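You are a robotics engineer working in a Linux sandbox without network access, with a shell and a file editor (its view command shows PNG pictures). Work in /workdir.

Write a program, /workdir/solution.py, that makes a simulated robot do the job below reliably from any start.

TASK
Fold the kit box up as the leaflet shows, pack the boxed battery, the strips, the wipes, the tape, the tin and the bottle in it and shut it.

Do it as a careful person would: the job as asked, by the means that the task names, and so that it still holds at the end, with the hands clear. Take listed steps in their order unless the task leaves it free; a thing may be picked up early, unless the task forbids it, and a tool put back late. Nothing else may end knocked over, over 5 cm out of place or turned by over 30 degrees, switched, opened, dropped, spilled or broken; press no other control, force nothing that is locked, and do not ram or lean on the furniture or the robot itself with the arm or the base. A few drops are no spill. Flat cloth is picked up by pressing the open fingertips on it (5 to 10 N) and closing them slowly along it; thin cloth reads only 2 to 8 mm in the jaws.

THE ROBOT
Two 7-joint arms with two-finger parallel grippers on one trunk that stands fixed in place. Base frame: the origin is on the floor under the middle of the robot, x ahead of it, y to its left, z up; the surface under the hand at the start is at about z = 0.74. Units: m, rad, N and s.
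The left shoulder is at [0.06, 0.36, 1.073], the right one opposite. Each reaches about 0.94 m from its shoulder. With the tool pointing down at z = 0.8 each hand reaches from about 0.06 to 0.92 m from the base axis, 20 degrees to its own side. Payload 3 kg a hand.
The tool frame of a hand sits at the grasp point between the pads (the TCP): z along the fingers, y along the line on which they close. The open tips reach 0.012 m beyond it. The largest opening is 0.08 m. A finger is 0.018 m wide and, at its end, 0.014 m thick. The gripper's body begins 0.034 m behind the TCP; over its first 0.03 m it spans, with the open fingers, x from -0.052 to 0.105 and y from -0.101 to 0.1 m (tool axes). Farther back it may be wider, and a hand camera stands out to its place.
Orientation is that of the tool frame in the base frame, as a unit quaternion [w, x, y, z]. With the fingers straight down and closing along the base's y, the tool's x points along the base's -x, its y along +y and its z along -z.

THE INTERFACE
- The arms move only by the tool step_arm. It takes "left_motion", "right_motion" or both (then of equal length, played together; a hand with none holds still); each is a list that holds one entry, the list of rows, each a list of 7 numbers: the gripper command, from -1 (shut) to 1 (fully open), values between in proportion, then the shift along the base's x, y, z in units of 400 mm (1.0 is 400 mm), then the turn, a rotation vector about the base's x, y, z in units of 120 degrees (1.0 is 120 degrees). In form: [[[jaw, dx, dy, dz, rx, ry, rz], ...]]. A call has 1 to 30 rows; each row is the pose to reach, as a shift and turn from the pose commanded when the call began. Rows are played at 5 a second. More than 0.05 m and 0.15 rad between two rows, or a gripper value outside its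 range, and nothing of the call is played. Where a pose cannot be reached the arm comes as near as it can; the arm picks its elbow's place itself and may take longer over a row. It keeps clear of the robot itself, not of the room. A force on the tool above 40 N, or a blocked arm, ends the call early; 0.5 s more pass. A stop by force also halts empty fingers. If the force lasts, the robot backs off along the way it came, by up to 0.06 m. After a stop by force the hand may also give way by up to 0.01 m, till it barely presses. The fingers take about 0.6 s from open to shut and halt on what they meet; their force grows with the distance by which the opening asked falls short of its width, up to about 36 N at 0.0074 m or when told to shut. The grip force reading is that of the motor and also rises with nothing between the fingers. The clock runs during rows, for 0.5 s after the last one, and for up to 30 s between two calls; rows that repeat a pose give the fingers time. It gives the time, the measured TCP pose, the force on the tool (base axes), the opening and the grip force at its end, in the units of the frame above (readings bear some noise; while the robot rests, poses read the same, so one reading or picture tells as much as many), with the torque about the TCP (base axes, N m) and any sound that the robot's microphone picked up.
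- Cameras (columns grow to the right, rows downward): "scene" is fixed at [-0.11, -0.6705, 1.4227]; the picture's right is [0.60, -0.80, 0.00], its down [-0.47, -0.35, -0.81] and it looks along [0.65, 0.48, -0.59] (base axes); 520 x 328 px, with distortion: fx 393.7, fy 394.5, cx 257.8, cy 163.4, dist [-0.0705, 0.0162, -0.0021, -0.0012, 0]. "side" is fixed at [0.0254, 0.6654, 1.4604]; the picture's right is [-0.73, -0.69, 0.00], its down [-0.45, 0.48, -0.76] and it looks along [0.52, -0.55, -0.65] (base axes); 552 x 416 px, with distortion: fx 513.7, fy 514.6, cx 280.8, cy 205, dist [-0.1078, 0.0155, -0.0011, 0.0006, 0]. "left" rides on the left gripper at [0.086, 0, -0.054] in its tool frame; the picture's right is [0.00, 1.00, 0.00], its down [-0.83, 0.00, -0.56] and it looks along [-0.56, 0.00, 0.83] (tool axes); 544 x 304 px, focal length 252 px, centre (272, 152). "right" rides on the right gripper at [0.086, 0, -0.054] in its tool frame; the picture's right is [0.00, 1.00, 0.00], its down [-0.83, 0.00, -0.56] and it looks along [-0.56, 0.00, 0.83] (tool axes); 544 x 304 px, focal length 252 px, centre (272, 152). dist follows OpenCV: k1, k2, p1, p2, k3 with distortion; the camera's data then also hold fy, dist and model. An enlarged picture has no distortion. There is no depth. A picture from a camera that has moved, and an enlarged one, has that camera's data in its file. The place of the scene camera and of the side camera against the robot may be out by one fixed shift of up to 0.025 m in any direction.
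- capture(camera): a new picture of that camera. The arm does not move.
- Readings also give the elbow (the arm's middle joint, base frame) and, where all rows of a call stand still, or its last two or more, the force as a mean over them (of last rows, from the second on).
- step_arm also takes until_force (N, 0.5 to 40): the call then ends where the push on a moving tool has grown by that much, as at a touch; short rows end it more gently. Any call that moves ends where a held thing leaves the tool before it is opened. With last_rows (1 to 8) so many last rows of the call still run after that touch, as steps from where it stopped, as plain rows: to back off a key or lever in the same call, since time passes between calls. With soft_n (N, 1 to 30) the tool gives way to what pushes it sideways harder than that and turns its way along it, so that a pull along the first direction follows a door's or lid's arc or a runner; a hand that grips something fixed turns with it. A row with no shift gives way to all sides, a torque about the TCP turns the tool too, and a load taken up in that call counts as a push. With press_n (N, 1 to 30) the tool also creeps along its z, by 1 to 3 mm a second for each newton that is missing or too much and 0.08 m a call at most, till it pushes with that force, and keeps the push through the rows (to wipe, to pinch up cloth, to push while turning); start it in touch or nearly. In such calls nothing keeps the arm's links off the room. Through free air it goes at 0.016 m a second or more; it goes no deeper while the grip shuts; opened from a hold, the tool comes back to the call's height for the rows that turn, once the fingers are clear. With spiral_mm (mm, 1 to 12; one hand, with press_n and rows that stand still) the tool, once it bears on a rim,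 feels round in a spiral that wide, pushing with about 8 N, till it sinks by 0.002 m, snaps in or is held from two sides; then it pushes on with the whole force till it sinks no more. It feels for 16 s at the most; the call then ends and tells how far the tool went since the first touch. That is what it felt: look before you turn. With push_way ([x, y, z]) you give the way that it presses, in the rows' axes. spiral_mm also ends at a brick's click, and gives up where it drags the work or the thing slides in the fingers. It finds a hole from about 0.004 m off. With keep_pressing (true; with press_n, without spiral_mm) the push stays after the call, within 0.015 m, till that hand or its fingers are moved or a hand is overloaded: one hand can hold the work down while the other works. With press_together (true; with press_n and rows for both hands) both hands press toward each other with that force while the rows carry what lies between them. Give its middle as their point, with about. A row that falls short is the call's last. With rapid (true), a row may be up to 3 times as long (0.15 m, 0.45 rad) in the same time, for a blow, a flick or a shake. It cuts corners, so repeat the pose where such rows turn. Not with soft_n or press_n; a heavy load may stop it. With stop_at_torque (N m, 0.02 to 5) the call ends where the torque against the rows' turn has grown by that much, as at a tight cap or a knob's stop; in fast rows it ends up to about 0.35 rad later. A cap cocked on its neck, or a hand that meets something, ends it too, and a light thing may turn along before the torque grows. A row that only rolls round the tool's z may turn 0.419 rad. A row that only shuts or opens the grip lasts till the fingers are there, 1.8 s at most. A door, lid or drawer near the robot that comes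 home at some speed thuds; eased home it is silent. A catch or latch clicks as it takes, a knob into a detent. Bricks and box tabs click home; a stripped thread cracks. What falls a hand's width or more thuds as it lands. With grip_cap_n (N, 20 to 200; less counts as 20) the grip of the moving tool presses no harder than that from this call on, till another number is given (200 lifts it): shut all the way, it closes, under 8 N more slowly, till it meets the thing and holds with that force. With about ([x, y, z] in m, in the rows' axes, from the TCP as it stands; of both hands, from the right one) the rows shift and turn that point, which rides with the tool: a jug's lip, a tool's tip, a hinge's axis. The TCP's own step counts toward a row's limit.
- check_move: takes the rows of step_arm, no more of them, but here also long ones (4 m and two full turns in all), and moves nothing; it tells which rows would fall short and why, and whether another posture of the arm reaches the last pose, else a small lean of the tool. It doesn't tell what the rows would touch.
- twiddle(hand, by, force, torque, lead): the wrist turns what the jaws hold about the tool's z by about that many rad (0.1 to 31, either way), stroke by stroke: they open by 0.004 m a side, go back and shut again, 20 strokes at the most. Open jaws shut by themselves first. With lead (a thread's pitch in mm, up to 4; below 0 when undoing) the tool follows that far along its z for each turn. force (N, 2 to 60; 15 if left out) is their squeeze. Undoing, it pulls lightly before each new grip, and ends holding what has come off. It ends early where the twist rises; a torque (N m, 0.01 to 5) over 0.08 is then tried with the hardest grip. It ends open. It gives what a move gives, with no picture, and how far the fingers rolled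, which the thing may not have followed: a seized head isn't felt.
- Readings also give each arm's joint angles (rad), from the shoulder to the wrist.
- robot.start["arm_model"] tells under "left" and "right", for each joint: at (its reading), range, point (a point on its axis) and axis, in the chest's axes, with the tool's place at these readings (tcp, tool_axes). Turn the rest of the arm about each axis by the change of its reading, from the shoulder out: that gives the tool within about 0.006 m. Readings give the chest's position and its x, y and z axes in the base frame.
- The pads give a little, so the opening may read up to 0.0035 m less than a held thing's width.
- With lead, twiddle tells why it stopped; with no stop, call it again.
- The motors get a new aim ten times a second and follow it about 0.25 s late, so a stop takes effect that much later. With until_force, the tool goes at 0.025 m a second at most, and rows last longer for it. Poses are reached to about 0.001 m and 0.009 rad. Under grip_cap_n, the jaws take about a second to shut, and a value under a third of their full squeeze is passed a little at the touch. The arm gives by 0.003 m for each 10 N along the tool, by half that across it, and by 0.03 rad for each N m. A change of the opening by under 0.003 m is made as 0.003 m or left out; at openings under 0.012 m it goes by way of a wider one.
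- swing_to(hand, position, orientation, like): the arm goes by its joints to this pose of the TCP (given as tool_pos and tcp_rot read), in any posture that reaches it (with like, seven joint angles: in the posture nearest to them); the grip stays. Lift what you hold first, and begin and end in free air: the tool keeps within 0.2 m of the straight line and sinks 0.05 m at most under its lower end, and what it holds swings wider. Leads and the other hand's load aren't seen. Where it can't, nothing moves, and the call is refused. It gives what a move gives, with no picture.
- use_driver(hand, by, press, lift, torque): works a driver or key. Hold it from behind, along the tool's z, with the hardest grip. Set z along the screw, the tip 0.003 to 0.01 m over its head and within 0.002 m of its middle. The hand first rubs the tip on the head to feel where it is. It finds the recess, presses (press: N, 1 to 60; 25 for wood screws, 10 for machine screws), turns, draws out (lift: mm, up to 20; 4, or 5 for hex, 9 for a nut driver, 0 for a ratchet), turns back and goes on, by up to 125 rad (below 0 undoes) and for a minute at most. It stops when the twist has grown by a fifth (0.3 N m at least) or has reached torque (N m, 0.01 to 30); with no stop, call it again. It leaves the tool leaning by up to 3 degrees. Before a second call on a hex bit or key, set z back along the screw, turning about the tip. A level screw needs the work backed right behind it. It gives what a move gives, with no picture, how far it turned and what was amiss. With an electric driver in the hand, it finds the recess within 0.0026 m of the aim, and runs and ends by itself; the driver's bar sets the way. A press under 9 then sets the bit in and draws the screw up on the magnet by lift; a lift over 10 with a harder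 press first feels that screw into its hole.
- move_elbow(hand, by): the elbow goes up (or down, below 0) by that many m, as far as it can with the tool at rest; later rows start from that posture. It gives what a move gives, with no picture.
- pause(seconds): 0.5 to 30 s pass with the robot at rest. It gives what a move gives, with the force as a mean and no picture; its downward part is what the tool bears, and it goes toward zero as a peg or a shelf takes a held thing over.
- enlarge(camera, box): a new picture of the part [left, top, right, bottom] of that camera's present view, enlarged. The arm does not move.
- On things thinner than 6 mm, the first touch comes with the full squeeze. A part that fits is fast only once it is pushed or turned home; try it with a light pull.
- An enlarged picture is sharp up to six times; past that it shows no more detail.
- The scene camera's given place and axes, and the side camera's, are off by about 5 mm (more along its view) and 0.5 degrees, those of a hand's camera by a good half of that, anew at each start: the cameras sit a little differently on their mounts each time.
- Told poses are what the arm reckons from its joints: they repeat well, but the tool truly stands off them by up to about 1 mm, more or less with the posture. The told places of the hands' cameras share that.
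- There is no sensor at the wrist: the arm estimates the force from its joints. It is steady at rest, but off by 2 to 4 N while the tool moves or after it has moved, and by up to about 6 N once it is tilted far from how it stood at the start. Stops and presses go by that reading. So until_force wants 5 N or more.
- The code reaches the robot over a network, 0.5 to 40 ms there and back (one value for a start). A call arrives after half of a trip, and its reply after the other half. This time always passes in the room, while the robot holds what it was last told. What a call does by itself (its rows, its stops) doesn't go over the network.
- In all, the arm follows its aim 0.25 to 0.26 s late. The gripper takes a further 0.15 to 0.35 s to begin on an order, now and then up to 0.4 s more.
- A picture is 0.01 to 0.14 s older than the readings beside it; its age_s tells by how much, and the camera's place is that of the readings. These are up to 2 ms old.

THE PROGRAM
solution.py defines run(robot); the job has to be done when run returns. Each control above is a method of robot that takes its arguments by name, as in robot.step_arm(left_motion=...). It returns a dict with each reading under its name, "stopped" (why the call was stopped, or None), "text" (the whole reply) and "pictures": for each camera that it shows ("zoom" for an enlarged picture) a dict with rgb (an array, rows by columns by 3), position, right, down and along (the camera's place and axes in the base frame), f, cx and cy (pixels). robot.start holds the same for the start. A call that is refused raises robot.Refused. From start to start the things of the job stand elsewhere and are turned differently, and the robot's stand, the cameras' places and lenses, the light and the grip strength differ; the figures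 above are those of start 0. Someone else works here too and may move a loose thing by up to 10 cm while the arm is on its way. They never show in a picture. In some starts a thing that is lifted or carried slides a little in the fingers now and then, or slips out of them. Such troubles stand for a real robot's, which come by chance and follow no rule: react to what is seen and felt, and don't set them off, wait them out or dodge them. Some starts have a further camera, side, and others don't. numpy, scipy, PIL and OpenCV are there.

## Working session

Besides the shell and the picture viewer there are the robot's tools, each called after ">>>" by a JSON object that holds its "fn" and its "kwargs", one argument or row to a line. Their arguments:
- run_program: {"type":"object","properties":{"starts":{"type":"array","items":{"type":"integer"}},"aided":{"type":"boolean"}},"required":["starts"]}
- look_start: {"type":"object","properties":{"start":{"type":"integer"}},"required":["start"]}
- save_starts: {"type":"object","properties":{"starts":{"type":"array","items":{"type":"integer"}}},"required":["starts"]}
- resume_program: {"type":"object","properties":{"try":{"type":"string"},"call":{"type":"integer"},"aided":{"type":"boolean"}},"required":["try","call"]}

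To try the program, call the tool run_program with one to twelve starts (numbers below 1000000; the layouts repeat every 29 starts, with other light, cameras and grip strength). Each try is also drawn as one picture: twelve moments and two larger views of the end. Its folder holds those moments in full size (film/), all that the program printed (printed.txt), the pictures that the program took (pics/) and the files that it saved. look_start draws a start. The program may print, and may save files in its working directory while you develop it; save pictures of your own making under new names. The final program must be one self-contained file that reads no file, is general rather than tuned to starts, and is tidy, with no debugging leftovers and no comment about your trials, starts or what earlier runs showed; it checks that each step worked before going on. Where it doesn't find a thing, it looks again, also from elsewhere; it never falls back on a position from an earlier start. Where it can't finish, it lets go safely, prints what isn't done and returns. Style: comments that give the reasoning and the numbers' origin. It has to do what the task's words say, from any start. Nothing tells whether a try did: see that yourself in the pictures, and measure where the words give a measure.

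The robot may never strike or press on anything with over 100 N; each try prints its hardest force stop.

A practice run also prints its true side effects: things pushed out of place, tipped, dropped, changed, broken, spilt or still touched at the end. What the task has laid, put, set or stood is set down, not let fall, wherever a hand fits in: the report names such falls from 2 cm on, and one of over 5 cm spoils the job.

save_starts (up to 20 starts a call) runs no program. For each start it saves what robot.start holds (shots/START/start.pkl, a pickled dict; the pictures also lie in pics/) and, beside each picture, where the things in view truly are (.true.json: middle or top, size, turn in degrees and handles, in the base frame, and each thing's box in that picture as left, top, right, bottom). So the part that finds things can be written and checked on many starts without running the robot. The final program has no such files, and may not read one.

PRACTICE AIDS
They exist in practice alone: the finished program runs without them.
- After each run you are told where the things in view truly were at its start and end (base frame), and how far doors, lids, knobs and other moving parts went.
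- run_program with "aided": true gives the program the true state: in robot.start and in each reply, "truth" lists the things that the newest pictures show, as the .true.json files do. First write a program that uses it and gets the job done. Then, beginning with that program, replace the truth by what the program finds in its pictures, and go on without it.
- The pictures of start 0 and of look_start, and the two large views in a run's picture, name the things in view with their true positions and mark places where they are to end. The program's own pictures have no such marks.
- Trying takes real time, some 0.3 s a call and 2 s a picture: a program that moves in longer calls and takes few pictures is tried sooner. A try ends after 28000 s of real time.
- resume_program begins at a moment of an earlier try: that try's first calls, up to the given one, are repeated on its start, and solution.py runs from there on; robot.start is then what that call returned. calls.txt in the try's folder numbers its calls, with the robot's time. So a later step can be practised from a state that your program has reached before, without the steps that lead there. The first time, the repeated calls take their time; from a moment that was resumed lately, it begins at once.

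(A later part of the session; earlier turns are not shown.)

```bash
cd /workdir && cat dev/dbg.py dev/x.py dev/mock.py dev/lg.sh; cat dev/plan.py
```

```text
import pickle, copy, time, traceback
from PIL import Image
def log(*a):
    with open('log.txt','a') as f: print(*a,file=f)
SH={'lid flap':'flap','right lid wing':'Rwing','left lid wing':'Lwing','lid':'lid','left front ear':'LFe','right front ear':'RFe','left back ear':'LBe','right back ear':'RBe','back wall':'back','left side':'Ls','right side':'Rs','front wall':'front','wall top':'top','inner wall':'inner'}
def things(r):
    t=r.get('truth') or []
    return t['things'] if isinstance(t,dict) else t
def tr(r):
    o={}
    for x in things(r):
        n=x['name']
        if n=='kit box': o['box']=(x['centre'],x['yaw'],x['tilt'])
        elif 'now' in x and n.startswith('kit box'): o[SH[n[8:]]]=x['now']
    return o
def freeze(v):
    if isinstance(v,(Frame,Leaflet)): return ('@obj',type(v).__name__,copy.deepcopy(v.__dict__))
    if isinstance(v,Spot): return ('@spot',tuple(v))
    if isinstance(v,dict): return {k:freeze(x) for k,x in v.items()}
    return v if isinstance(v,np.ndarray) and v.size>100 else copy.deepcopy(v)
def thaw(v):
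    if isinstance(v,tuple) and v and isinstance(v[0],str) and v[0]=='@obj':
        o=object.__new__(globals()[v[1]]); o.__dict__.update(v[2]); return o
    if isinstance(v,tuple) and v and isinstance(v[0],str) and v[0]=='@spot': return Spot(*v[1])
    if isinstance(v,dict): return {k:thaw(x) for k,x in v.items()}
    return copy.deepcopy(v)
class Spy:
    """counts calls, keeps the newest reply and the program state before each call"""
    def __init__(s,robot,n0=0,states=None):
        s._r=robot; s.n=n0; s.start=robot.start; s.Refused=robot.Refused; s.reply=robot.start; s.states=states or {}; s.job=None; s.known={}; s.pics=[]
    def mark(s):
        if s.job is not None:
            a=s.job.arms
            s.states[s.n]=dict(arms=copy.deepcopy(dict(aim=a.aim,jaw=a.jaw,unsure=a.unsure,last={k:v for k,v in a.last.items() if k not in('pictures','arm_model','truth')})),job=freeze({k:v for k,v in s.job.__dict__.items() if k not in('arms','robot')}))
    def __getattr__(s,name):
        f=getattr(s._r,name)
        def call(**kw):
            s.mark(); r=f(**kw); s.n+=1; s.reply=r
            s.known.update({x['name']:dict(x,n=s.n) for x in things(r)})
            if r.get('stopped') and 'as much as was asked' not in r['stopped']: log(f'   #{s.n} STOP',r['stopped'][:160])
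            for l in r.get('text','').split('\n'):
                if any(w in l.lower() for w in('sound','heard','short','click','thud','out of reach')): log(f'   #{s.n} {l[:220]}')
            return r
        return call
    def dump(s):
        s.mark(); pickle.dump(s.states,open('states.pkl','wb')); pickle.dump(s.pics,open('views.pkl','wb'))
def keep(job,picture,hand):
    spy=job.robot
    spy.pics.append(dict(n=spy.n,picture=dict(picture,rgb=np.array(picture['rgb'],np.uint8)),hand=hand,reading={k:v for k,v in job.arms.last.items() if k not in('pictures','arm_model','truth')},truth=things(spy.reply),mount=job.mounts[hand].copy(),folds=dict(job.folds),box=freeze(getattr(job,'box',None))))
LAST={}
def show(job,tag,*hands):
    a=job.arms; spy=a.robot; t=tr(spy.reply); s=f"#{spy.n} {tag}: t={a.last['clock']:.0f} "
    for h in hands:
        p,R=job.box.unpose(a.pose(h)); F=job.box.axes.T@a.force(h)
        s+=f"{h[0]}({p[0]:.1f},{p[1]:.1f},{p[2]:.1f}) F({F[0]:.0f},{F[1]:.0f},{F[2]:.0f}) op{a.opening(h):.1f} "
    bx=t.pop('box',None)
    if bx:
        d=job.box.local(np.array(bx[0])*1000); e=wrap(bx[1]-job.box.yaw)
        if np.hypot(*d[:2])>1.5 or abs(e)>1 or bx[2]: s+=f"off({d[0]:.0f},{d[1]:.0f},{e:.0f}d,tilt{bx[2]}) "
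    s+=' '.join(f'{k}={v:.0f}' for k,v in t.items() if abs(v-LAST.get(k,0))>1.5); LAST.update({k:v for k,v in t.items() if abs(v-LAST.get(k,0))>1.5})
    log(s)
def true_frame(r):
    """box pose from the truth, yaw refined with the pivots of parts hinged on the floor"""
    T={x['name']:x for x in things(r)}; b=T['kit box']; c=np.array(b['centre'][:2])*1000; yaw=b['yaw']
    P={'left side':(-106.5,0),'right side':(106.5,0),'front wall':(0,-89),'back wall':(0,89)}
    num=0; den=1/0.29**2
    for n,q in P.items():
        x=T.get('kit box '+n)
        if x:
            d=np.array(x['pivot'][:2])*1000-c; e=(np.degrees(np.arctan2(d[1],d[0])-np.arctan2(q[1],q[0]))-yaw+180)%360-180
            w=(np.hypot(*q)*np.pi/180/0.41)**2; num+=w*e; den+=w
    yaw+=num/den
    return Frame(c[0],c[1],yaw,mirror=abs((yaw+180)%360-180)<90)
def true_folds(ts,mirror):
    o={}
    for x in ts:
        if 'now' in x and x['name'].startswith('kit box'):
            n=x['name'][8:].replace('lid ','').replace('wall top','top').replace(' wall','')
            o[n.replace('right','far' if mirror else 'near').replace('left','near' if mirror else 'far')]=x['now']
    return o
def seen(job,tag,fit,views):
    spy=job.robot; s=f"#{spy.n} {tag} share {fit.share:.2f} +-{fit.unsure:.1f} moved {np.round(job.box.local(fit.place.origin)[:2],1).tolist()},{wrap(fit.place.yaw-job.box.yaw):.1f}"
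    ts=[x for x in spy.known.values() if x['n']>spy.n-len(views)]; tf=true_folds(ts,job.box.mirror)
    if any(x['name']=='kit box' for x in ts):
        T=true_frame({'truth':ts}); s+=f" err {np.round(T.local(fit.place.origin)[:2],1).tolist()},{wrap(fit.place.yaw-T.yaw):.1f}"
    if tag=='inspect': s+=' '+' '.join(f"{k}={v:.0f}"+(f"/{tf[k]:.0f}" if k in tf else '') for k,v in fit.folds.items() if abs(v-job.folds.get(k,0))>1.5 or abs(v-tf.get(k,v))>3)
    log(s)
def item_seen(job,name,spots,view):
    x=job.robot.known.get('boxed battery' if name=='battery' else name)
    log('  seen',name,[(round(s.score,2),np.round(s.middle-np.array(x['centre'])*1000,1).tolist() if x else s.middle.round().tolist(),round(wrap(s.yaw-x['yaw'],180)) if x and name not in ROUND else 0) for s in spots],(job.box.local(np.array(x['centre'])*1000).round().tolist(),x['tilt']) if x else '')
def sheet(ims,name,cols=3):
    ims=list(ims)
    if not ims: return
    while len(ims)%cols and len(ims)>cols: ims.append(ims[0]*0)
    Image.fromarray(np.vstack([np.hstack(ims[i:i+cols]) for i in range(0,len(ims),cols)])).save(name)
def harness(robot,body,resume=None):
    n0,states=0,None
    if resume:
        states={k:v for k,v in pickle.load(open(f'/workdir/runs/{resume[0]}/states.pkl','rb')).items() if k<=resume[1]}; n0=resume[1]
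    spy=Spy(robot,n0,states)
    if resume: spy.start={**states[n0]['arms']['last'],**robot.start}
    job=Job(spy)
    if resume:
        st=copy.deepcopy(states[n0]); a=job.arms; a.aim,a.jaw,a.unsure=[st['arms'][k] for k in('aim','jaw','unsure')]; job.__dict__.update(thaw(st['job']))
    spy.job=job
    try: body(job)
    except Exception: log(traceback.format_exc())
    finally: spy.dump()
def body(j):
    j.work()
def run(robot): harness(robot,body)
"""offline smoke test: kinematic robot, faked vision"""
import sys,os
os.chdir('/workdir/tmp')
src=open('/workdir/solution.py').read(); exec(compile(src,'solution.py','exec'))
LAY=pickle.load(open('/workdir/tmp/lay.pkl','rb'))
class Mock:
    class Refused(Exception): pass
    def __init__(s):
        s.P={'left':[np.array([651.,215,1034]),attitude(180),80.],'right':[np.array([489.,-343,1034]),attitude(180),80.]}; s.t=0; s.start=s.r(); s.worst=0
    def r(s,text=''):
        o=dict(clock=s.t,stopped=None,text=text,pictures={'left':0,'right':0})
        for h,(p,R,g) in s.P.items():
            q=Rotation.from_matrix(R).as_quat(); o.update({h+'_tool_pos':list(p/1000),h+'_tcp_rot':[q[3],*q[:3]],h+'_opening':g/1000,h+'_wrist_force':[0,0,25*(p[2]<762)],h+'_ft_torque':[0,0,0]})
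        return o
    def step_arm(s,**k):
        for h in HANDS:
            if h+'_motion' not in k: continue
            rows=np.array(k[h+'_motion'][0]); assert 1<=len(rows)<=30 and abs(rows).max()<=1,rows
            p0,R0,_=s.P[h]; pp,RR=p0,R0
            for row in rows:
                p,R=p0+row[1:4]*400,Rotation.from_rotvec(row[4:]*120*DEG).as_matrix()@R0
                if np.linalg.norm(p-pp)>50 or Rotation.from_matrix(R@RR.T).magnitude()>0.15+0.269*(abs(R[:,2]@RR[:,2])>0.99999): raise AssertionError(('row too long',np.linalg.norm(p-pp),Rotation.from_matrix(R@RR.T).magnitude()))
                pp,RR=p,R
                if 'until_force' in k and k['until_force']==7 and False: break
            g=(row[0]+1)*40
            if g<1 and 'grip_cap_n' in k:
                near=[n for n,sp in J.items.items() if np.linalg.norm(sp.middle-p)<25]
                g=ITEMS[near[0]][int(abs(wrap(bearing(R[:,0])-J.items[near[0]].yaw,180))<45)] if near else 2.6
            elif g<1 and s.P[h][2]>1 and J.held.get(h) or g<1 and 2<s.P[h][2]<3: g=s.P[h][2]
            s.P[h]=[p+UP*(2.9 if k.get('until_force')==7 else 0),R,g]; n=len(rows)
        s.t+=0.5+0.2*n
        return s.r('heard: click, click')
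    def pause(s,seconds): s.t+=seconds; return s.r()
    def capture(s,camera): return s.r()
Job.view=lambda s,h:None
def fit_box(views,place,folds,slack,*a,**k): return Fit(place,dict(folds),1 if 0 not in [folds.get(n,1) for n in slack if slack[n]>5] else .9,0.3,{})
def seen(*a): pass
def item_seen(*a): pass
def find_clutter(*a): return np.empty((0,3))
def find_item(view,name,level,near=None,*a,**k): return [Spot(np.array(near),J.items[name].yaw,0.9)]
def log(*a):
    t=' '.join(map(str,a))
    if '!!!!' in t or 'Traceback' in t or '-v' in sys.argv and t[0]!='#': print(t)
for s in [int(a) for a in sys.argv[1:] if a[0]!='-']:
    o,yaw,c,a,edge,items=LAY[s]; f=c-heading(a)[:2]*96.5
    search_box=lambda *a:Frame(*o[:2],yaw)
    find_table_edge=lambda *_:edge
    find_leaflet=lambda *_:Leaflet(f-heading(a+90)[:2]*224,f+heading(a+90)[:2]*224,740)
    agree=lambda views,name,*_:J.items.get(name) or Spot(*items.get(name,(np.array([600.,450,749]),0,1)))
    R=Mock(); spy=Spy(R); J=Job(spy); t0=time.time()
    J.work(); print(s,'done',len(J.done),'of',len(STEPS),'t=%.0f'%R.t,'calls',spy.n,'cpu %.0f'%(time.time()-t0))
#!/bin/bash
# lg.sh RUN START [from-pattern]
f=$(ls -d /workdir/runs/$1_start$2*|head -1)/log.txt
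grep -v '^ *[~^]*$' $f | grep -v '^  File\|^    \|^Traceback' | { if [ -n "$3" ]; then sed -n "/$3/,\$p"; else cat; fi; } | grep -v '^survey\|^ *[0-9-].*])' | cut -c1-190
grep -A1 '^  File' $f | tail -5 | grep '^  File' | sed 's/.*line //' | tr '\n' ' '; echo


def find_clutter(views, box, leaflet, edge, items):
    """Whatever else stands on the table, as columns of points: places where no picture shows the plain top."""
    xs, ys = np.arange(edge[0] + 30, 1000, 12.0), np.arange(-850, 750, 12.0)
    odd = seen = 0
    for view in views:
        free = view.plan(view.free, xs, ys, TABLE) > 0.99
        other = (np.ptp(view.rgb, axis=2) > 0.25 * view.light) | (abs(view.light - 1) > 0.35)
        odd, seen = odd + free * (view.plan(filled(other), xs, ys, TABLE) > 0.5), seen + free
    cells = block(xs, ys, (TABLE,))[((odd == seen) & (seen > 1)).ravel()]
    cells = cells[(leaflet.gap(cells) > 40) & (Floor({}).gap(box.local(cells)) > 25)]
    for name, spot in items.items():
        cells = cells[np.linalg.norm(cells - spot.middle, axis=1) > ITEMS[name][0] * 0.6 + 25]
    return np.vstack([cells + UP * w for w in (20, 70, 130)])


# ---------------------------------------------------------------- making room

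# Where the finger comes down beside each panel's free edge (u range, v range).
FINGER_ROOM = {'near side': ((156, 182), (-85, 85)), 'far side': ((-182, -156), (-85, 50)),
               'near wing': ((143, 176), (238, 286)), 'far wing': ((-169, -143), (192, 292)),
               'front': ((-16, 16), (-240, -194)), 'flap': ((-20, 20), (348, 378))}
# Where each step takes a hand (0: F, 1: B) farthest out and nearest to the leaflet: fingertips and camera's heading.
FAR_WORK = (('far side', 0, (-173, 35, 0), 0), ('far front ear', 0, (-108, -124, 20), -90), ('far back ear', 1, (-108, 124, 20), 90),
            ('near wing', 0, (-50, 140, 0), -90), ('far wing', 0, (50, 197, 0), 0), ('far wing', 1, (-160, 276, 0), 0),
            ('lid', 0, (-60, 40, 10), -90), ('lid', 1, (-60, 40, 10), -90), ('lid', 1, (-40, -26, 10), 0))
# With the fingers straight down at the table, the wrist gets about 805 mm from the shoulder's axis.
REACH = 785


class Floor:
    """The part of the table that the box covers with these folds, and that the fingers need at the panels to be folded."""

    def __init__(self, folds=None, to_fold=()):
        free, origin = np.ones((400, 500), np.uint8), Frame(0, 0, 0)
        card = [] if folds is None else [origin.local(s) for s in solids(origin, folds)]
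        for corners in card + [block(*FINGER_ROOM[n], (0,)) for n in to_fold if n in FINGER_ROOM]:
            cv2.fillConvexPoly(free, cv2.convexHull(np.int32(np.round(corners[:, 1::-1] / 2 + 200))), 0)
        self.map = np.minimum(cv2.distanceTransform(free, cv2.DIST_L2, 5), 500) * 2

    def gap(self, local):
        cell = np.clip(np.int32(np.round(local[..., :2] / 2 + 200)), 0, (399, 499))
        return self.map[cell[..., 0], cell[..., 1]]


def item_points(name, spot):
    """Points round the item's top."""
    points = np.vstack(footprints(name, spot.yaw))
    if name not in ROUND:
        points = np.vstack([points * (1 - k) + np.roll(points, shift, 0) * k for k in (0, 0.25, 0.5, 0.75) for shift in (1, 2)])
    return points + spot.middle + UP * ITEMS[name][2] / 2


def box_points(place, folds):
    frames = unfold(place, folds)
    points = [RIMS[name][0] @ R.T + t for name, (R, t) in frames.items()]
    return np.vstack(points + [block(range(-90, 91, 20), range(150, 300, 20), (0,)) @ frames['lid'][0].T + frames['lid'][1]])


def slide_way(start, goal, share):
    """Places (x, y, yaw) on the way from one to the other."""
    return start + (goal - start) * share


def plan_place(box, folds, to_fold, leaflet, edge, items, may_move):
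    """The best place to work on the box, and the items that lie in its way or in the fingers' there."""
    square = 0 if box.mirror else 180
    now = np.r_[box.origin[:2], square + wrap(box.yaw - square)]
    places = np.vstack([now, block(np.arange(380, 650, 8), np.arange(-168, 170, 12), square + np.arange(-12, 13, 3)) if may_move else now])
    side = np.array([-1.0 if box.mirror else 1.0, 1])

    def spin(points, yaws):
        c, s = cos(yaws)[:, None], sin(yaws)[:, None]
        return np.stack([c * points[..., 0] - s * points[..., 1], s * points[..., 0] + c * points[..., 1]], -1)

    def placed(local, where=places):
        local = np.array(local, float)
        flat = spin(local[:, :2] * side, where[:, 2]) + where[:, None, :2]
        return np.concatenate([flat, np.broadcast_to(TABLE + local[:, 2:], flat.shape[:2] + (1,))], -1)

    def on_table(local):
        points = placed(local)
        return (points[..., 0] - edge[0] - edge[1] * points[..., 1]).min(1)

    def short(value, needed, wanted):
        # The place that the box has is judged 6 mm more leniently, or it would be moved again and again.
        return 100 * (value + 6 * (np.arange(len(value)) == 0) < needed) + np.maximum(wanted - value, 0) / 12

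    work = [(HANDS[int(k != box.mirror)], p, camera) for name, k, p, camera in FAR_WORK if name in to_fold]
    cost = short(leaflet.gap(placed(np.vstack([hand_corners(p, attitude(camera)) for _, p, camera in work]))).min(1), 10, 25)
    cost += short(on_table([(106, -89, 0), (106, 89, 0), (70, 300, 0)]), 10, 30)
    for hand in HANDS:
        wrists = placed([p for mine, p, _ in work if mine == hand])[..., :2]
        cost += 1.5 * short(REACH - np.linalg.norm(wrists - SHOULDERS[hand], axis=2).max(1), 0, 60)
    # Turned the other way, the arms would meet at the far side.
    askew = (places[:, 2] - square) * side[0]
    cost += 100 * (abs(askew - 4) > 12) + (askew / 8) ** 2 + ((places[:, 1] * side[0] - 50) / 80) ** 2
    cost[0] -= 4 if 'far side' in to_fold else 10
    best = np.argsort(cost)[:1500]
    places, cost = places[best], cost[best]

    # Card that starts nearer than 8 mm to something must only not come any nearer.
    body, room, shares = Floor(folds), Floor(None, to_fold if may_move else to_fold[:1]), np.linspace(0, 1, 9)
    outline = box.local(box_points(box, folds))[::6]
    gaps = np.array([leaflet.gap(placed(outline, slide_way(now, places, k))).min(1) for k in shares])
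    cost += 20 * np.maximum(np.minimum(gaps[0] - 1, 8) - gaps, 0).max(0)
    blocked = {}
    for name, spot in items.items():
        def gap(floor, where):
            return floor.gap(spin(item_points(name, spot)[:, :2] - where[:, None, :2], -where[:, 2]) * side).min(1)
        gaps = np.array([gap(body, slide_way(now, places, k)) for k in shares])
        blocked[name] = (gaps.min(0) < np.clip(gaps[0] - 1, 1, 8)) & (best != 0) | (gap(room, places) < 4)
        cost += 5 * blocked[name]
    k = cost.argmin()
    return Frame(*places[k], box.mirror) if best[k] else box, [name for name in items if blocked[name][k]], cost[k]
```

```bash
cd /workdir && cat dev/vision.py
```

```text
# ---------------------------------------------------------------- the blank

def both_ways(half):
    """A panel that is symmetric about the v axis, from the corners on its +u side."""
    return half + [(-u, v) for u, v in half[::-1]]


def make_panels():
    """name: (parent, point on the crease, heading from the crease to the free edge, flat outline)."""
    panels = {
        'floor': (None, None, None, both_ways([(106.5, -89), (106.5, 89)])),
        'front': ('floor', (0, -89), -90, both_ways([(107, -139), (107, -89)])),
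        'top': ('front', (0, -139), -90, both_ways([(103.3, -146), (103.3, -139)])),
        'inner': ('top', (0, -146), -90, both_ways([(41, -194.3), (43, -197.3), (73, -197.3), (75, -194.3), (101.3, -194.3), (103.3, -146)])),
        'back': ('floor', (0, 89), 90, both_ways([(106, 89), (106, 139)])),
        'lid': ('back', (0, 139), 90, both_ways([(102.7, 139), (102.7, 307)])),
        'flap': ('lid', (0, 307), 90, both_ways([(97.5, 307), (85.5, 348.2)]))}
    for s, end in ((1, 'near'), (-1, 'far')):
        def side(*corners):
            return [(s * u, v) for u, v in corners[::s]]
        panels[end + ' side'] = ('floor', (s * 106.5, 0), 90 - s * 90,
                                 side((106.5, -85.7), (156.5, -85.7), (156.5, 85.7), (106.5, 85.7)))
        panels[end + ' front ear'] = (end + ' side', (0, -85.7), -90,
                                      side((109.5, -145.7), (144.5, -145.7), (154.5, -125.5), (154.5, -85.7), (109.5, -85.7)))
        panels[end + ' back ear'] = (end + ' side', (0, 85.7), 90,
                                     side((109.5, 85.7), (154.5, 85.7), (154.5, 123), (144.5, 143), (109.5, 143)))
        panels[end + ' wing'] = ('lid', (s * 102, 0), 90 - s * 90,
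                                 side((102, 146), (111, 147), (121, 154), (136, 175.5), (143.8, 191.5), (143.8, 284.5), (102, 300)))
    return panels


PANELS = make_panels()


def rim_samples(outline, spacing=7.0):
    """Points along an anticlockwise outline (corners left out) and the outline's direction there."""
    points, ways = [], []
    for a, b in zip(np.array(outline, float), np.roll(outline, -1, 0)):
        length = np.linalg.norm(b - a)
        n = max(1, int(length / spacing))
        points += [np.r_[a + (b - a) * (k + 0.5) / n, 0] for k in range(n)]
        ways += [np.r_[(b - a) / length, 0]] * n
    return np.array(points), np.array(ways)


RIMS = {name: rim_samples(panel[3]) for name, panel in PANELS.items()}
CORNERS = {name: np.array([(u, v, 0.0) for u, v in panel[3]]) for name, panel in PANELS.items()}


def unfold(place, folds):
    """Rotation and offset that take each flat panel's middle plane to the base frame."""
    frames = {}
    for name, (parent, crease, out, _) in PANELS.items():
        if parent is None:
            frames[name] = place.axes, place.point([0, 0, CARD / 2])
            continue
        R, t = frames[parent]
        fold, crease = turn(heading(out - 90), folds.get(name, 0)), np.r_[crease, 0.0]
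        frames[name] = R @ fold, t + R @ (crease - fold @ crease)
    return frames


def solids(place, folds):
    """The corners of each panel's two faces, in the base frame."""
    return [np.vstack([CORNERS[name] + [0, 0, w] for w in (-CARD / 2, CARD / 2)]) @ R.T + t
            for name, (R, t) in unfold(place, folds).items()]


# ---------------------------------------------------------------- pictures

class View:
    """One picture of a hand's camera, balanced so that the grey table reads 1 in each colour."""

    def __init__(self, picture, hand, mount, robot_parts):
        self.hand, self.f = hand, picture['f']
        self.middle = np.array([picture['cx'], picture['cy']]) - 0.5
        self.told = np.array(picture['position']) * 1000, np.column_stack([picture[k] for k in ('right', 'down', 'along')])
        self.mount(mount)
        self.colours = None
        rgb = cv2.GaussianBlur(np.array(picture['rgb'], np.float32), (0, 0), 0.7)
        self.free = self.cover(robot_parts, grow=4) == 0
        pixels, grey = rgb[::3, ::3][self.free[::3, ::3]], np.ones(3, np.float32)
        pixels = pixels[(pixels.mean(1) > 50) & (pixels.mean(1) < 175)]
        for spread in (0.25, 0.15):
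            plain = pixels[np.ptp(pixels / grey, axis=1) < spread * (pixels / grey).mean(1)]
            grey = np.median(plain, 0) if len(plain) > 50 else np.float32([110, 110, 110])
        self.rgb = rgb / grey
        r, g, b = cv2.split(self.rgb)
        self.light = (r + g + b) / 3
        self.warmth = r - b
        self.green = (g - (r + b) / 2) / (self.light + 0.1)
        self.card = (self.warmth > 0.2 * (self.light + 0.1)) & (self.warmth < 0.8 * self.light) & (abs(self.green) < 0.12)

    def mount(self, error):
        """Takes out the camera's error on its mount: a shift (mm) and a turn (degrees) in its own axes."""
        place, axes = self.told
        self.place, self.axes = place + axes @ error[:3], axes @ turn(error[3:], 1)

    def depth(self, points):
        return (points - self.place) @ self.axes[:, 2]

    def pixel(self, points):
        q = (points - self.place) @ self.axes
        return self.middle + self.f * q[..., :2] / np.maximum(q[..., 2:], 5)

    def ground(self, pixels, z):
        ray = np.concatenate([(pixels - self.middle) / self.f, np.ones(np.shape(pixels)[:-1] + (1,))], -1) @ self.axes.T
        return self.place + ray * (z - self.place[2]) / np.minimum(ray[..., 2:], -0.05)

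    def cover(self, bodies, grow=0):
        """Where convex bodies (each given by its corners) lie in the picture."""
        mask = np.zeros((int(self.middle[1] * 2 + 1), int(self.middle[0] * 2 + 1)), np.uint8)
        for corners in bodies:
            d = self.depth(corners) - 15
            ahead, behind = corners[d > 0], corners[d <= 0]
            if len(ahead) and len(behind):
                share = (d[d > 0, None] / (d[d > 0, None] - d[None, d <= 0]))[..., None]
                ahead = np.vstack([ahead, (ahead[:, None] * (1 - share) + behind[None] * share).reshape(-1, 3)])
            if len(ahead):
                cv2.fillConvexPoly(mask, cv2.convexHull(np.int32(self.pixel(ahead) * 8)), 1, shift=3)
        return cv2.dilate(mask, np.ones((2 * grow + 1,) * 2, np.uint8))

    @staticmethod
    def read(image, pixels):
        """The image's values at these pixels (rows by columns by 2), 0 outside it."""
        return cv2.remap(np.float32(image), np.float32(pixels), None, cv2.INTER_LINEAR)

    def plan(self, image, xs, ys, z):
        """The image as seen from above on the level z: rows along x, columns along y."""
        return self.read(image, self.pixel(np.stack([*np.meshgrid(xs, ys, indexing='ij'), np.full((len(xs), len(ys)), z)], -1)))


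def outline_matches(view, place, folds, reach):
    """Pairs points of the box's outline with the card's edge in the picture, up to `reach` pixels off."""
    frames, names, local, points, ways, outward = unfold(place, folds), [], [], [], [], []
    for name, (R, t) in frames.items():
        rim, way = RIMS[name]
        out = np.cross(way, [0, 0, 1]) @ R.T
        sight = view.place - (rim @ R.T + t)
        # The outline is that of the face turned to the camera. Cut edges are dark, unless they face up into the light.
        face = np.sign(sight @ R[:, 2]) * np.where((out[:, 2] > 0.5) & ((sight * out).sum(1) > 0), -1, 1)
        rim = rim + np.outer(face, [0, 0, CARD / 2])
        names += [name] * len(rim)
        local.append(rim), points.append(rim @ R.T + t), ways.append(way @ R.T), outward.append(out)
    names, local, points, ways, outward = np.array(names), *map(np.vstack, (local, points, ways, outward))
    at = view.pixel(points)
    normal = (view.pixel(points + ways) - at) @ [[0, -1], [1, 0]]
    normal *= np.sign(((view.pixel(points + outward) - at) * normal).sum(1, keepdims=True))
    normal /= np.linalg.norm(normal, axis=1, keepdims=True) + 1e-9
    steps = np.arange(-reach - 3, reach + 3.1, 0.5)
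    lines = at[:, None] + steps[:, None] * normal[:, None]
    # Only edges against the table count: 4 to 9 mm farther out, the box must have ended.
    beyond = at[:, None] + (np.array([4.0, 6.5, 9])[:, None] * view.f / np.maximum(view.depth(points), 40)[:, None, None] + 1) * normal[:, None]
    free = view.read(view.free, lines) > 0.99
    seen = (view.read(view.cover(solids(place, folds)), beyond).max(1) == 0) & (view.depth(points) > 40)
    seen &= free[:, abs(steps) <= 3].all(1)
    warmth, card = view.read(view.warmth, lines), view.read(view.card, lines) > 0.5
    drop = (warmth[:, :-4] - warmth[:, 4:])[:, 4:-4]
    valid = card[:, :-12] & ~card[:, 12:] & free[:, :-12] & free[:, 12:]
    steps = steps[6:-6]
    k = np.argmax(drop * valid * (1 - 0.5 * abs(steps) / reach), 1)
    rows = np.arange(len(k))
    found = seen & valid[rows, k] & (drop[rows, k] > 0.06)
    share = np.maximum(drop - 0.5 * drop[rows, k, None], 0) * (abs(steps - steps[k, None]) <= 2) + 1e-9
    edge = at + normal * ((share * steps).sum(1) / share.sum(1))[:, None]
    # The card is known to about 0.6 mm, which close by counts for more than the picture's one pixel.
    normal /= np.hypot(1, 0.6 * view.f / np.maximum(view.depth(points), 40))[:, None]
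    return dict(names=names[found], local=local[found], edge=edge[found], normal=normal[found], seen=names[seen])


def misses(view, match, frames):
    """How far, in pixels, each matched point of the outline lies from its edge."""
    points = np.empty_like(match['local'])
    for name, (R, t) in frames.items():
        mine = match['names'] == name
        points[mine] = match['local'][mine] @ R.T + t
    return ((view.pixel(points) - match['edge']) * match['normal']).sum(1)


def fit_box(views, place, folds, slack, mounts=None, reaches=(14, 8, 4, 3), off=40):
    """Fits the box's place, the folds named in `slack` (each with its spread in degrees) and, if given, the mounts."""
    loose, hands = list(slack), list(mounts or ())
    start = np.r_[place.origin[:2], place.yaw, [folds.get(name, 0) for name in loose], np.zeros(6 * len(hands))]
    spread = np.r_[off, off, off / 3, [slack[name] for name in loose], [2, 2, 3, 0.3, 0.3, 0.3] * len(hands)]

    def model(x):
        for k, hand in enumerate(hands):
            mounts[hand] = x[3 + len(loose) + 6 * k:][:6]
        for view in views if hands else ():
            view.mount(mounts[view.hand])
        return Frame(*x[:3], place.mirror), {**folds, **dict(zip(loose, x[3:]))}

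    def residuals(x):
        frames = unfold(*model(x))
        return np.concatenate([misses(view, match, frames) for view, match in zip(views, matches)])

    x = start.copy()
    for reach in reaches:
        matches = [outline_matches(view, *model(x), reach) for view in views]
        r = residuals(x)
        J = np.column_stack([(residuals(x + 0.1 * e) - r) / 0.1 for e in np.eye(len(x))])
        step = np.zeros(len(x))
        for scale in (reach, reach / 2, reach / 4, reach / 4):
            # Neighbouring points share their errors, so each counts as if it were 2 pixels unsure.
            weight = 0.25 / (1 + ((r + J @ step) / scale) ** 2) ** 2
            H = J.T * weight @ J + np.diag(spread ** -2)
            step = np.linalg.solve(H, (start - x) / spread ** 2 - J.T * weight @ r)
        x += step
    good = np.concatenate([match['names'] for match in matches])[abs(residuals(x)) < 1.5]
    seen, unsure = np.concatenate([match['seen'] for match in matches]), np.sqrt(np.diag(np.linalg.inv(H)))
    return Fit(*model(x), len(good) / max(len(seen), 30), max(*unsure[:2], 2 * unsure[2]), dict(zip(loose, unsure[3:])))


Fit = collections.namedtuple('Fit', 'place folds share unsure unsure_folds')


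def search_box(views, place, folds, yaws):
    """The place, anywhere on the table, where the box's shape covers the most card and the least else."""
    cell, z = 8.0, place.origin[2]
    xs, ys, n = np.arange(-300, 1500, cell), np.arange(-1000, 1000, cell), 60
    plans = [view.plan(np.where(view.card, 1, -1) * view.free, xs, ys, z) for view in views]
    best = (-np.inf, place)
    for yaw in yaws:
        bodies, score = solids(Frame(*place.origin[:2], yaw, place.mirror), folds), 0
        for view, plan in zip(views, plans):
            shape = np.zeros((2 * n + 1,) * 2, np.float32)
            for corners in bodies:
                shadow = view.place + (corners - view.place) * (view.place[2] - z) / np.maximum(view.place[2] - corners[:, 2:], 20)
                cv2.fillConvexPoly(shape, cv2.convexHull(np.int32(((shadow - place.origin)[:, 1::-1] / cell + n) * 8)), 1, shift=3)
            score = score + cv2.matchTemplate(plan, shape, cv2.TM_CCORR)
        i, j = np.unravel_index(score.argmax(), score.shape)
        best = max(best, (score[i, j], Frame(xs[i + n], ys[j + n], yaw, place.mirror)), key=lambda b: b[0])
    return best[1]
```

```bash
cd /workdir && cat dev/things.py; sed -n 60,200p dev/job_v1.py
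```

```text
# ---------------------------------------------------------------- the things to pack

# Length, width and height, and the colour that gives each away.
ITEMS = {'battery': (102, 48, 17, 'black'), 'strips': (70, 40, 16, 'purple'), 'wipes': (58, 46, 18, 'green'),
         'tape': (44, 44, 20, 'orange'), 'tin': (40, 40, 18, 'white'), 'bottle': (70, 30, 18, 'blue')}
ROUND = ('tape', 'tin')
Spot = collections.namedtuple('Spot', 'middle yaw score')


def footprints(name, yaw):
    """The item's convex parts seen from above, about its middle; the bottle is a body and a cap."""
    length, width = ITEMS[name][:2]
    if name in ROUND:
        return [np.array([heading(a) * width / 2 for a in range(0, 360, 15)])]
    parts = ((-35, 15, 15), (15, 35, 7)) if name == 'bottle' else ((-length / 2, length / 2, width / 2),)
    return [block((a, b), (-half, half), (0,)) @ turn(UP, yaw).T for a, b, half in parts]


def colours(view):
    r, g, b = cv2.split(view.rgb)
    light = view.light + 0.1
    plain = np.ptp(view.rgb, axis=2) < 0.13
    return dict(black=plain & (view.light < 0.53), dark=plain & (view.light < 0.68),
                purple=np.minimum(r, b) - g > 0.1 * light, green=g - np.maximum(r, b) > 0.14 * light,
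                orange=(view.warmth > 0.66 * light) & (r - g > 0.33 * light), blue=(b - g > 0.22 * light) & (g > r),
                white=(view.light > 1.33) & (abs(view.warmth) < 0.2 * light), glare=view.light > 1.55)


def filled(mask, convex=False):
    """The mask with its cracks closed and its holes filled."""
    mask = cv2.morphologyEx(np.uint8(mask), cv2.MORPH_CLOSE, np.ones((3, 3), np.uint8))
    for outline in cv2.findContours(mask, cv2.RETR_EXTERNAL, cv2.CHAIN_APPROX_SIMPLE)[0]:
        cv2.fillPoly(mask, [cv2.convexHull(outline) if convex else outline], 1)
    return mask


def fit_item(view, name, evidence, middle, yaws, cell, reach):
    """Slides the item's outline over the picture as seen from above on the level of the item's top."""
    length, _, height, _ = ITEMS[name]
    top = middle + UP * height / 2
    shrink = 1 - height / (view.place[2] - top[2] + height)
    slant = (view.place - top)[:2] * (1 - shrink)
    n, m = int((length * 0.56 + min(np.linalg.norm(slant), 45) + 6) / cell), int(reach / cell)
    steps = np.arange(-n - m, n + m + 1) * cell
    plan = view.plan(evidence, top[0] + steps, top[1] + steps, top[2])
    best, rim = Spot(middle, 0, -1), np.ones((2 * round(4.4 / cell) + 1,) * 2, np.uint8)
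    for yaw in yaws:
        face, body = np.zeros((2, 2 * n + 1, 2 * n + 1), np.uint8)
        for part in footprints(name, yaw):
            for image, corners in ((face, part[:, :2]), (body, np.vstack([part[:, :2], part[:, :2] * shrink + slant]))):
                cv2.fillConvexPoly(image, cv2.convexHull(np.int32((corners[:, ::-1] / cell + n) * 16)), 1, shift=4)
        # The sides of the tin and the bottle are about as grey as the table, so they tell nothing.
        inside, around = face if name in ('tin', 'bottle') else body, cv2.dilate(body, rim) - body
        score = cv2.matchTemplate(plan, np.float32(inside / inside.sum() - around / max(around.sum(), 1)), cv2.TM_CCORR) / 2
        i, j = np.unravel_index(score.argmax(), score.shape)
        if score[i, j] > best.score:
            best = Spot(middle + np.array([i - m, j - m, 0]) * cell, yaw, float(score[i, j]))
    return best


def find_item(view, name, level, near=None, radius=np.inf, key=None):
    """Every place where the picture shows the item lying on the given level, with a score of up to 1."""
    length, width, height = ITEMS[name][:3]
    key = key or ITEMS[name][3]
    if view.colours is None:
        view.colours = colours(view)
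    has = view.colours
    # The cartons bear white print and an orange stripe; the tape's top may be lost in glare.
    main = (has[key] | has['glare'] & ~has['white'] if name == 'tape' else has[key]) & view.free
    more = False if name in ROUND else has['white'] if name == 'bottle' else has['orange'] | has['white']
    seeds = filled(main, convex=name == 'tape')
    evidence = np.where(filled(seeds | more & view.free), 1, -1) * view.free
    _, _, stats, centres = cv2.connectedComponentsWithStats(seeds)
    spots = []
    for area, centre in zip(stats[1:, 4], centres[1:]):
        middle = view.ground(centre, level + height / 2)
        size = area * (view.depth(middle) / view.f) ** 3 * view.f / (view.place[2] - middle[2]) / (300 if key == 'blue' else length * width)
        if area < 12 or not 0.3 < size < 4 or near is not None and np.linalg.norm((middle - near)[:2]) > radius + length / 2:
            continue
        turns = [0] if name in ROUND else np.arange(0, 360 if name == 'bottle' else 180, 10)
        spot = fit_item(view, name, evidence, middle, turns, 2.5, 35)
        for span in (6, 2) if spot.score > 0.35 else ():
            turns = [0] if name in ROUND else spot.yaw + np.linspace(-span, span, 5)
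            spot = fit_item(view, name, evidence, spot.middle, turns, 0.8, 5)
        steps, top = np.arange(-38, 39, 2.0), spot.middle + UP * height / 2
        if name != 'tin' or view.plan(has['blue'], top[0] + steps, top[1] + steps, top[2]).mean() < 0.005:
            spots.append(spot)
    # Black turns to dark grey in a reflection, but shadows are dark grey too: the better of both readings counts.
    spots = sorted(spots + (find_item(view, name, level, near, radius, 'dark') if key == 'black' else []), key=lambda s: -s.score)
    return [spot for k, spot in enumerate(spots) if all(np.linalg.norm(spot.middle - s.middle) > 25 for s in spots[:k])]


def agree(views, name, level, possible):
    """Where the pictures agree that the item lies: look-alikes off the table's level shift from view to view."""
    spots = [(spot, view) for view in views for spot in find_item(view, name, level) if spot.score > 0.45 and possible(spot.middle)]
    groups = [[(other, view) for other, view in spots if np.linalg.norm(other.middle - spot.middle) < 14] for spot, _ in spots]
    group = max(groups, key=lambda g: sum(spot.score - 0.55 for spot, _ in g), default=[])
    if not any(spot.score > 0.7 for spot, _ in group):
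        return None
    return max(group, key=lambda g: g[0].score - np.linalg.norm(g[0].middle - g[1].place) / 2000)[0]


# ---------------------------------------------------------------- the room

class Leaflet:
    """The leaflet's stand: a wedge, 193 mm deep and 265 mm high, behind the foot of its printed face."""

    def __init__(self, a, b, level):
        self.half, self.middle = np.linalg.norm(b - a) / 2, np.r_[(a + b) / 2, level]
        self.axes = turn(UP, np.degrees(np.arctan2(*(b - a)[::-1])) - 90)

    def gap(self, points):
        """How far each point is from it, at least."""
        deep, aside, high = np.moveaxis((points - self.middle) @ self.axes, -1, 0)
        slope = (abs(deep - 96.5) - 96.5 * (1 - high / 265)) * cos(20)
        return np.where((slope > 0) & (abs(aside) > self.half), np.hypot(slope, abs(aside) - self.half),
                        np.maximum(slope, abs(aside) - self.half))


def find_leaflet(views, box):
    """Seen from above, only the foot of the big white sheet lies at the same place in all the pictures."""
    level, cell = box.origin[2], 3.0
    xs, ys, points = np.arange(box.origin[0], 1250, cell), np.arange(-650, 650, cell), []
    for view in views:
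        white = view.plan(filled((view.light > 1.33) & (abs(view.warmth) < 0.2 * view.light) & view.free), xs, ys, level) > 0.5
        white = cv2.morphologyEx(np.uint8(white), cv2.MORPH_OPEN, np.ones((3, 3), np.uint8))
        _, labels, stats, _ = cv2.connectedComponentsWithStats(white)
        sheet = (labels > 0) & (stats[labels, 4] * cell ** 2 > 8000)
        first, free = sheet.argmax(0), view.plan(view.free, xs, ys, level) > 0.99
        points += [(xs[i] - cell / 2, ys[j]) for j, i in enumerate(first) if i > 3 and free[i - 3, j]]
    points, best = np.array(points).reshape(-1, 2), []
    for angle in np.arange(-35, 35, 1.0) if len(points) else ():
        across = points @ heading(angle)[:2]
        counts, bins = np.histogram(across, np.arange(0, 1500, 3))
        peak = bins[np.convolve(counts, [1, 1, 1], 'same').argmax()] + 1.5
        best = max(best, points[abs(across - peak) < 5], key=len)
    if len(best) < 60:
        return None
    best = best[np.argsort(best[:, 1])]
    best = max(np.split(best, np.flatnonzero(np.diff(best[:, 1]) > 40) + 1), key=len)
    line = np.polyfit(best[:, 1], best[:, 0], 1)
    return Leaflet(*[np.array([np.polyval(line, y), y]) for y in best[[0, -1], 1]], level)


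def find_table_edge(views, box):
    """The table's near edge, as (x at y = 0, slope): a long step in brightness, at the same place in all the pictures."""
    xs, ys = np.arange(190, box.origin[0] - 40, 2.0), np.arange(-560, 440, 5.0)
    steps, best = [], (0, None)
    for view in views:
        plain = cv2.erode(np.uint8(view.free & ~view.card), np.ones((5, 5), np.uint8))
        light = np.where(view.plan(plain, xs, ys, box.origin[2]) > 0.99, view.plan(view.light, xs, ys, box.origin[2]), np.nan)
        steps.append(np.nan_to_num(np.clip(abs(light[4:] - light[:-4]) - 0.02, 0, 0.08)))
    for slope in np.arange(-0.1, 0.101, 0.01):
        shear = np.float32([[1, 0, 0], [-slope * 2.5, 1, -slope * ys[0] / 2]])
        score = sum(np.sqrt(cv2.warpAffine(step, shear, step.shape[::-1]).sum(1)) for step in steps)
        best = max(best, (score.max(), (xs[2 + score.argmax()], slope)), key=lambda b: b[0])
    return best[1]
    def fold_flat(self, hand, holder, hinge, out, length, R, angle, hold=6, push=13, aside=(0, 0, 0)):
        """hinge: point on the crease; out: heading from the crease to the free edge."""
        arms, at, o, up = self.arms, self.box.pose, heading(out), np.array([0, 0, 1.0])
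        hinge = np.array([hinge[0], hinge[1], 0.0])
        way = self.box.way(-o)
        part = self.grab_edge(hand, holder, hinge + aside + o * length, out, R, push)
        p = self.tip(hand, part)[0]
        arc = [at(p + up * length * sin(a) - o * length * (1 - cos(a)), R, part) for a in list(np.arange(1, 10, 1.25)) + list(np.arange(10, 33, 2)) + [32] * 4]
        arms.play({hand: arms.route(hand, arc)}, press_n=push, push_way=way)
        show(self, 'lifted', hand)
        q = self.box.unpose(arms.pose(hand), part)[0]
        shift = (q - hinge) @ o - length * cos(32)
        assert abs(shift) < 8
        hinge += o * shift
        show(self, f'shift {hinge}')
        arms.move(hand, at(q + o * 3 + up * 8, R, part), at(hinge + aside + o * (length + 6) + up * (q[2] + 8), R, part),
                  at(hinge + o * (length + 6) + up * (q[2] + 8), R, part), step=15, free=True)
        arms.move(hand, at(hinge + o * (length + 2) + up * 2.2, R, part), step=15)
        show(self, 'again', hand)
        p = self.tip(hand, part)[0]
        arc = [at(p + up * length * (sin(a) - sin(14)) - o * length * (cos(14) - cos(a)), R, part) for a in [14] * 5 + list(range(16, 61, 4))]
        arms.play({hand: arms.route(hand, arc)}, press_n=8, push_way=way)
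        show(self, '60', hand)
        r = length - 12
        arc = [at(hinge + o * (length * cos(a) + 1.5) + up * (length * sin(a) - 11.5), R, part) for a in (68, 76, 84)]
        arc += [at(hinge + o * (r * cos(a) + 1.5 * sin(a)) + up * (1.5 + r * sin(a) - 1.5 * cos(a)), R, part) for a in np.linspace(92, angle, int((angle - 92) / 8) + 1)]
        assert arms.move(hand, *arc)
        show(self, 'folded', hand)
        arms.pause(hold)
        arms.move(hand, *arc[-2:2:-2], at(hinge + o * 20 + up * r, R, part), free=True)
        show(self, 'released', hand)


    def drag(self, hand, goal):
        arms, R, spot = self.arms, attitude(0), [0, 45, 3]
        self.hold(hand, 0, 45, R, opening=80, push=9)
        z = self.tip(hand)[0][2]
        arms.play({hand: arms.route(hand, [goal.pose([0, 45, z], R)] * 2, step=10, twist=3)}, press_n=9, push_way=[0, 0, -1])
        show(self, 'dragged', hand)
        self.box = goal
        self.lift(hand, 30)

    def fold_ear(self, hand, su, sv, angle=150, hold=6):
        arms, at = self.arms, self.box.pose
        tilt = turn([0, 1, 0], su * 4)
        foot = np.array([su * 106.5, sv * 85.7, 1.5])

        def grip(a, h=31):
            spin = turn([0, 0, 1], su * sv * a)
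            return at(foot + tilt @ (spin @ [0, sv * 38, 0] + [0, 0, h]), tilt @ spin @ attitude(-90 * su * sv))
        p, R = self.box.unpose(grip(0))
        self.over(hand, p, R, 40, height=75)
        arms.move(hand, opening=0, grip_cap_n=20)
        show(self, 'pinched', hand)
        arms.move(hand, *[grip(a) for a in np.linspace(0, angle, 20)[1:]])
        show(self, 'ear', hand)
        arms.pause(hold)
        arms.move(hand, *[grip(a) for a in np.linspace(angle, 90, 9)[1:]])
        arms.move(hand, opening=30)
        arms.move(hand, grip(90, 80), free=True)
        show(self, 'ear released', hand)



    def bear(self, hand, push=25):
        self.arms.play({hand: self.arms.route(hand, [self.arms.aim[hand]] * 3)}, press_n=push, keep_pressing=True, push_way=[0, 0, -1])

    def raise_front(self, hand, holder):
        arms, at, R = self.arms, self.box.pose, attitude(0)
        way = self.box.way([0, 1, 0])
        part = self.grab_edge(hand, holder, [0, -194.5], -90, R, 11)
        p = self.tip(hand, part)[0]
        arc = lambda h: at(p + [0, h * h / 190, h], R, part)
        arms.play({hand: arms.route(hand, [arc(h) for h in [1, 2, 3, 4, 6, 8] + list(range(10, 62, 3)) + [61] * 14])}, press_n=11, push_way=way)
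        show(self, 'lifted', hand)
        q = self.box.unpose(arms.pose(hand), part)[0]
        p[1] = q[1] - 61 * 61 / 190
        arms.move(hand, *[arc(h) for h in (55, 48, 41, 34, 27)], at([0, -200, 24], R, part))
        show(self, 'eased', hand)
        arms.move(hand, at([0, -204, 24], R, part), at([0, -204, 4], R, part), step=10, free=True)
        show(self, 'again', hand)

    def roll(self, hand, holder):
        arms, at, R = self.arms, self.box.pose, attitude(0)
        part = TIP + [0, -13, 0]
        way = self.box.way([0, 1, 0])
        arms.move(hand, at([0, -200, 13], R, part), at([0, -194, 13], R, part), step=4)
        arms.play({hand: arms.route(hand, [arms.aim[hand]] * 5)}, press_n=7, push_way=way)
        show(self, 'engaged', hand)
        p = self.tip(hand, part)[0]
        arms.play({hand: arms.route(hand, [at(p + [0, h * h / 130 + h * 0.3, h], R, part) for h in range(3, 53, 3)])}, press_n=7, push_way=way)
        show(self, 'up', hand)

        def state(front, top, inner, r, opening, lean):
            way = lambda a: np.array([0, -cos(a), sin(a)])
            slope = front + top + inner
            p = np.array([0, -89, 1.5]) + 50 * way(front) + 7 * way(front + top) + r * way(slope) + 1.5 * way(slope - 90)
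            return at(p, attitude(0, lean, 90), TIP - [0, opening / 2 + 13, 0]) + (opening,)
        for s in ((48, 12, 11, 38, 0, 0), (66, 10, 9, 38, 0, 0), (83, 8, 7, 38, 0, 0), (91, 11, 9, 37, 25, 0), (92, 25, 13, 36, 50, 0), (91, 45, 13, 35, 50, 8),
                  (88, 58, 13, 34, 50, 15), (88, 72, 13, 34, 50, 25), (89, 78, 23, 34, 50, 33), (89, 78, 41, 34, 50, 42), (89, 80, 53, 34, 50, 45)):
            assert arms.move(hand, state(*s), step=5, twist=3)
            show(self, f'roll {s}', hand)
        for inner, outer, w, lean in ((-64, -114, 37, 28), (-61, -106, 33, 12), (-60, -94, 29, 0), (-61, -92, 22, 0), (-63, -91, 17, 0)):
            assert arms.move(hand, at([0, inner, w], attitude(0, lean, 90), TIP - [0, (inner - outer) / 2, 0]) + (inner - outer,), step=3, twist=3)
            show(self, f'roll {inner}', hand)

    def latch(self, hand, holder):
        arms, at, R = self.arms, self.box.pose, attitude(0)
        down = dict(press_n=30, push_way=[0, 0, -1])
        self.lift(holder)
        arms.move(hand, at([0, -81, 17], R) + (20,), step=4)
        clicks = 0
        for rock in (2, 2.5, 3, 3):
            arms.move(hand, at([0, -85.7, 11], R), step=2, free=True)
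            arms.move(hand, *[at([0, -85.7, 11], R)] * 3, opening=8.3, grip_cap_n=200)
            show(self, 'squeezed', hand)
            arms.move(hand, at([0, -85.7, -1], R), step=1.5)
            show(self, 'down', hand)
            arms.play({hand: arms.route(hand, [at([0, -85.7, -1], attitude(0, rock * a, 90)) for a in (1, 1, -1, -1) * 3 + (0, 0)])}, **down)
            clicks += arms.heard('click')
            show(self, 'rocked', hand)
            arms.play({hand: arms.route(hand, [arms.aim[hand]] * 8, 12)}, **down)
            clicks += arms.heard('click')
            show(self, 'eased', hand)
            if clicks >= 2:
                break
        arms.move(hand, opening=70)
        self.lift(hand)
        show(self, 'away', hand)
        assert clicks >= 2

    def hold_front(self, hand):
        self.over(hand, [0, -85.7, 30], attitude(0), 40)
        self.arms.move(hand, *[self.arms.aim[hand]] * 4, opening=0, grip_cap_n=20)

    def raise_lid(self, hand, flap=77):
        arms, at = self.arms, self.box.pose
        pivot = np.array([0, 89, 1.5])

        def grip(a):
            spin = turn([1, 0, 0], a)
```

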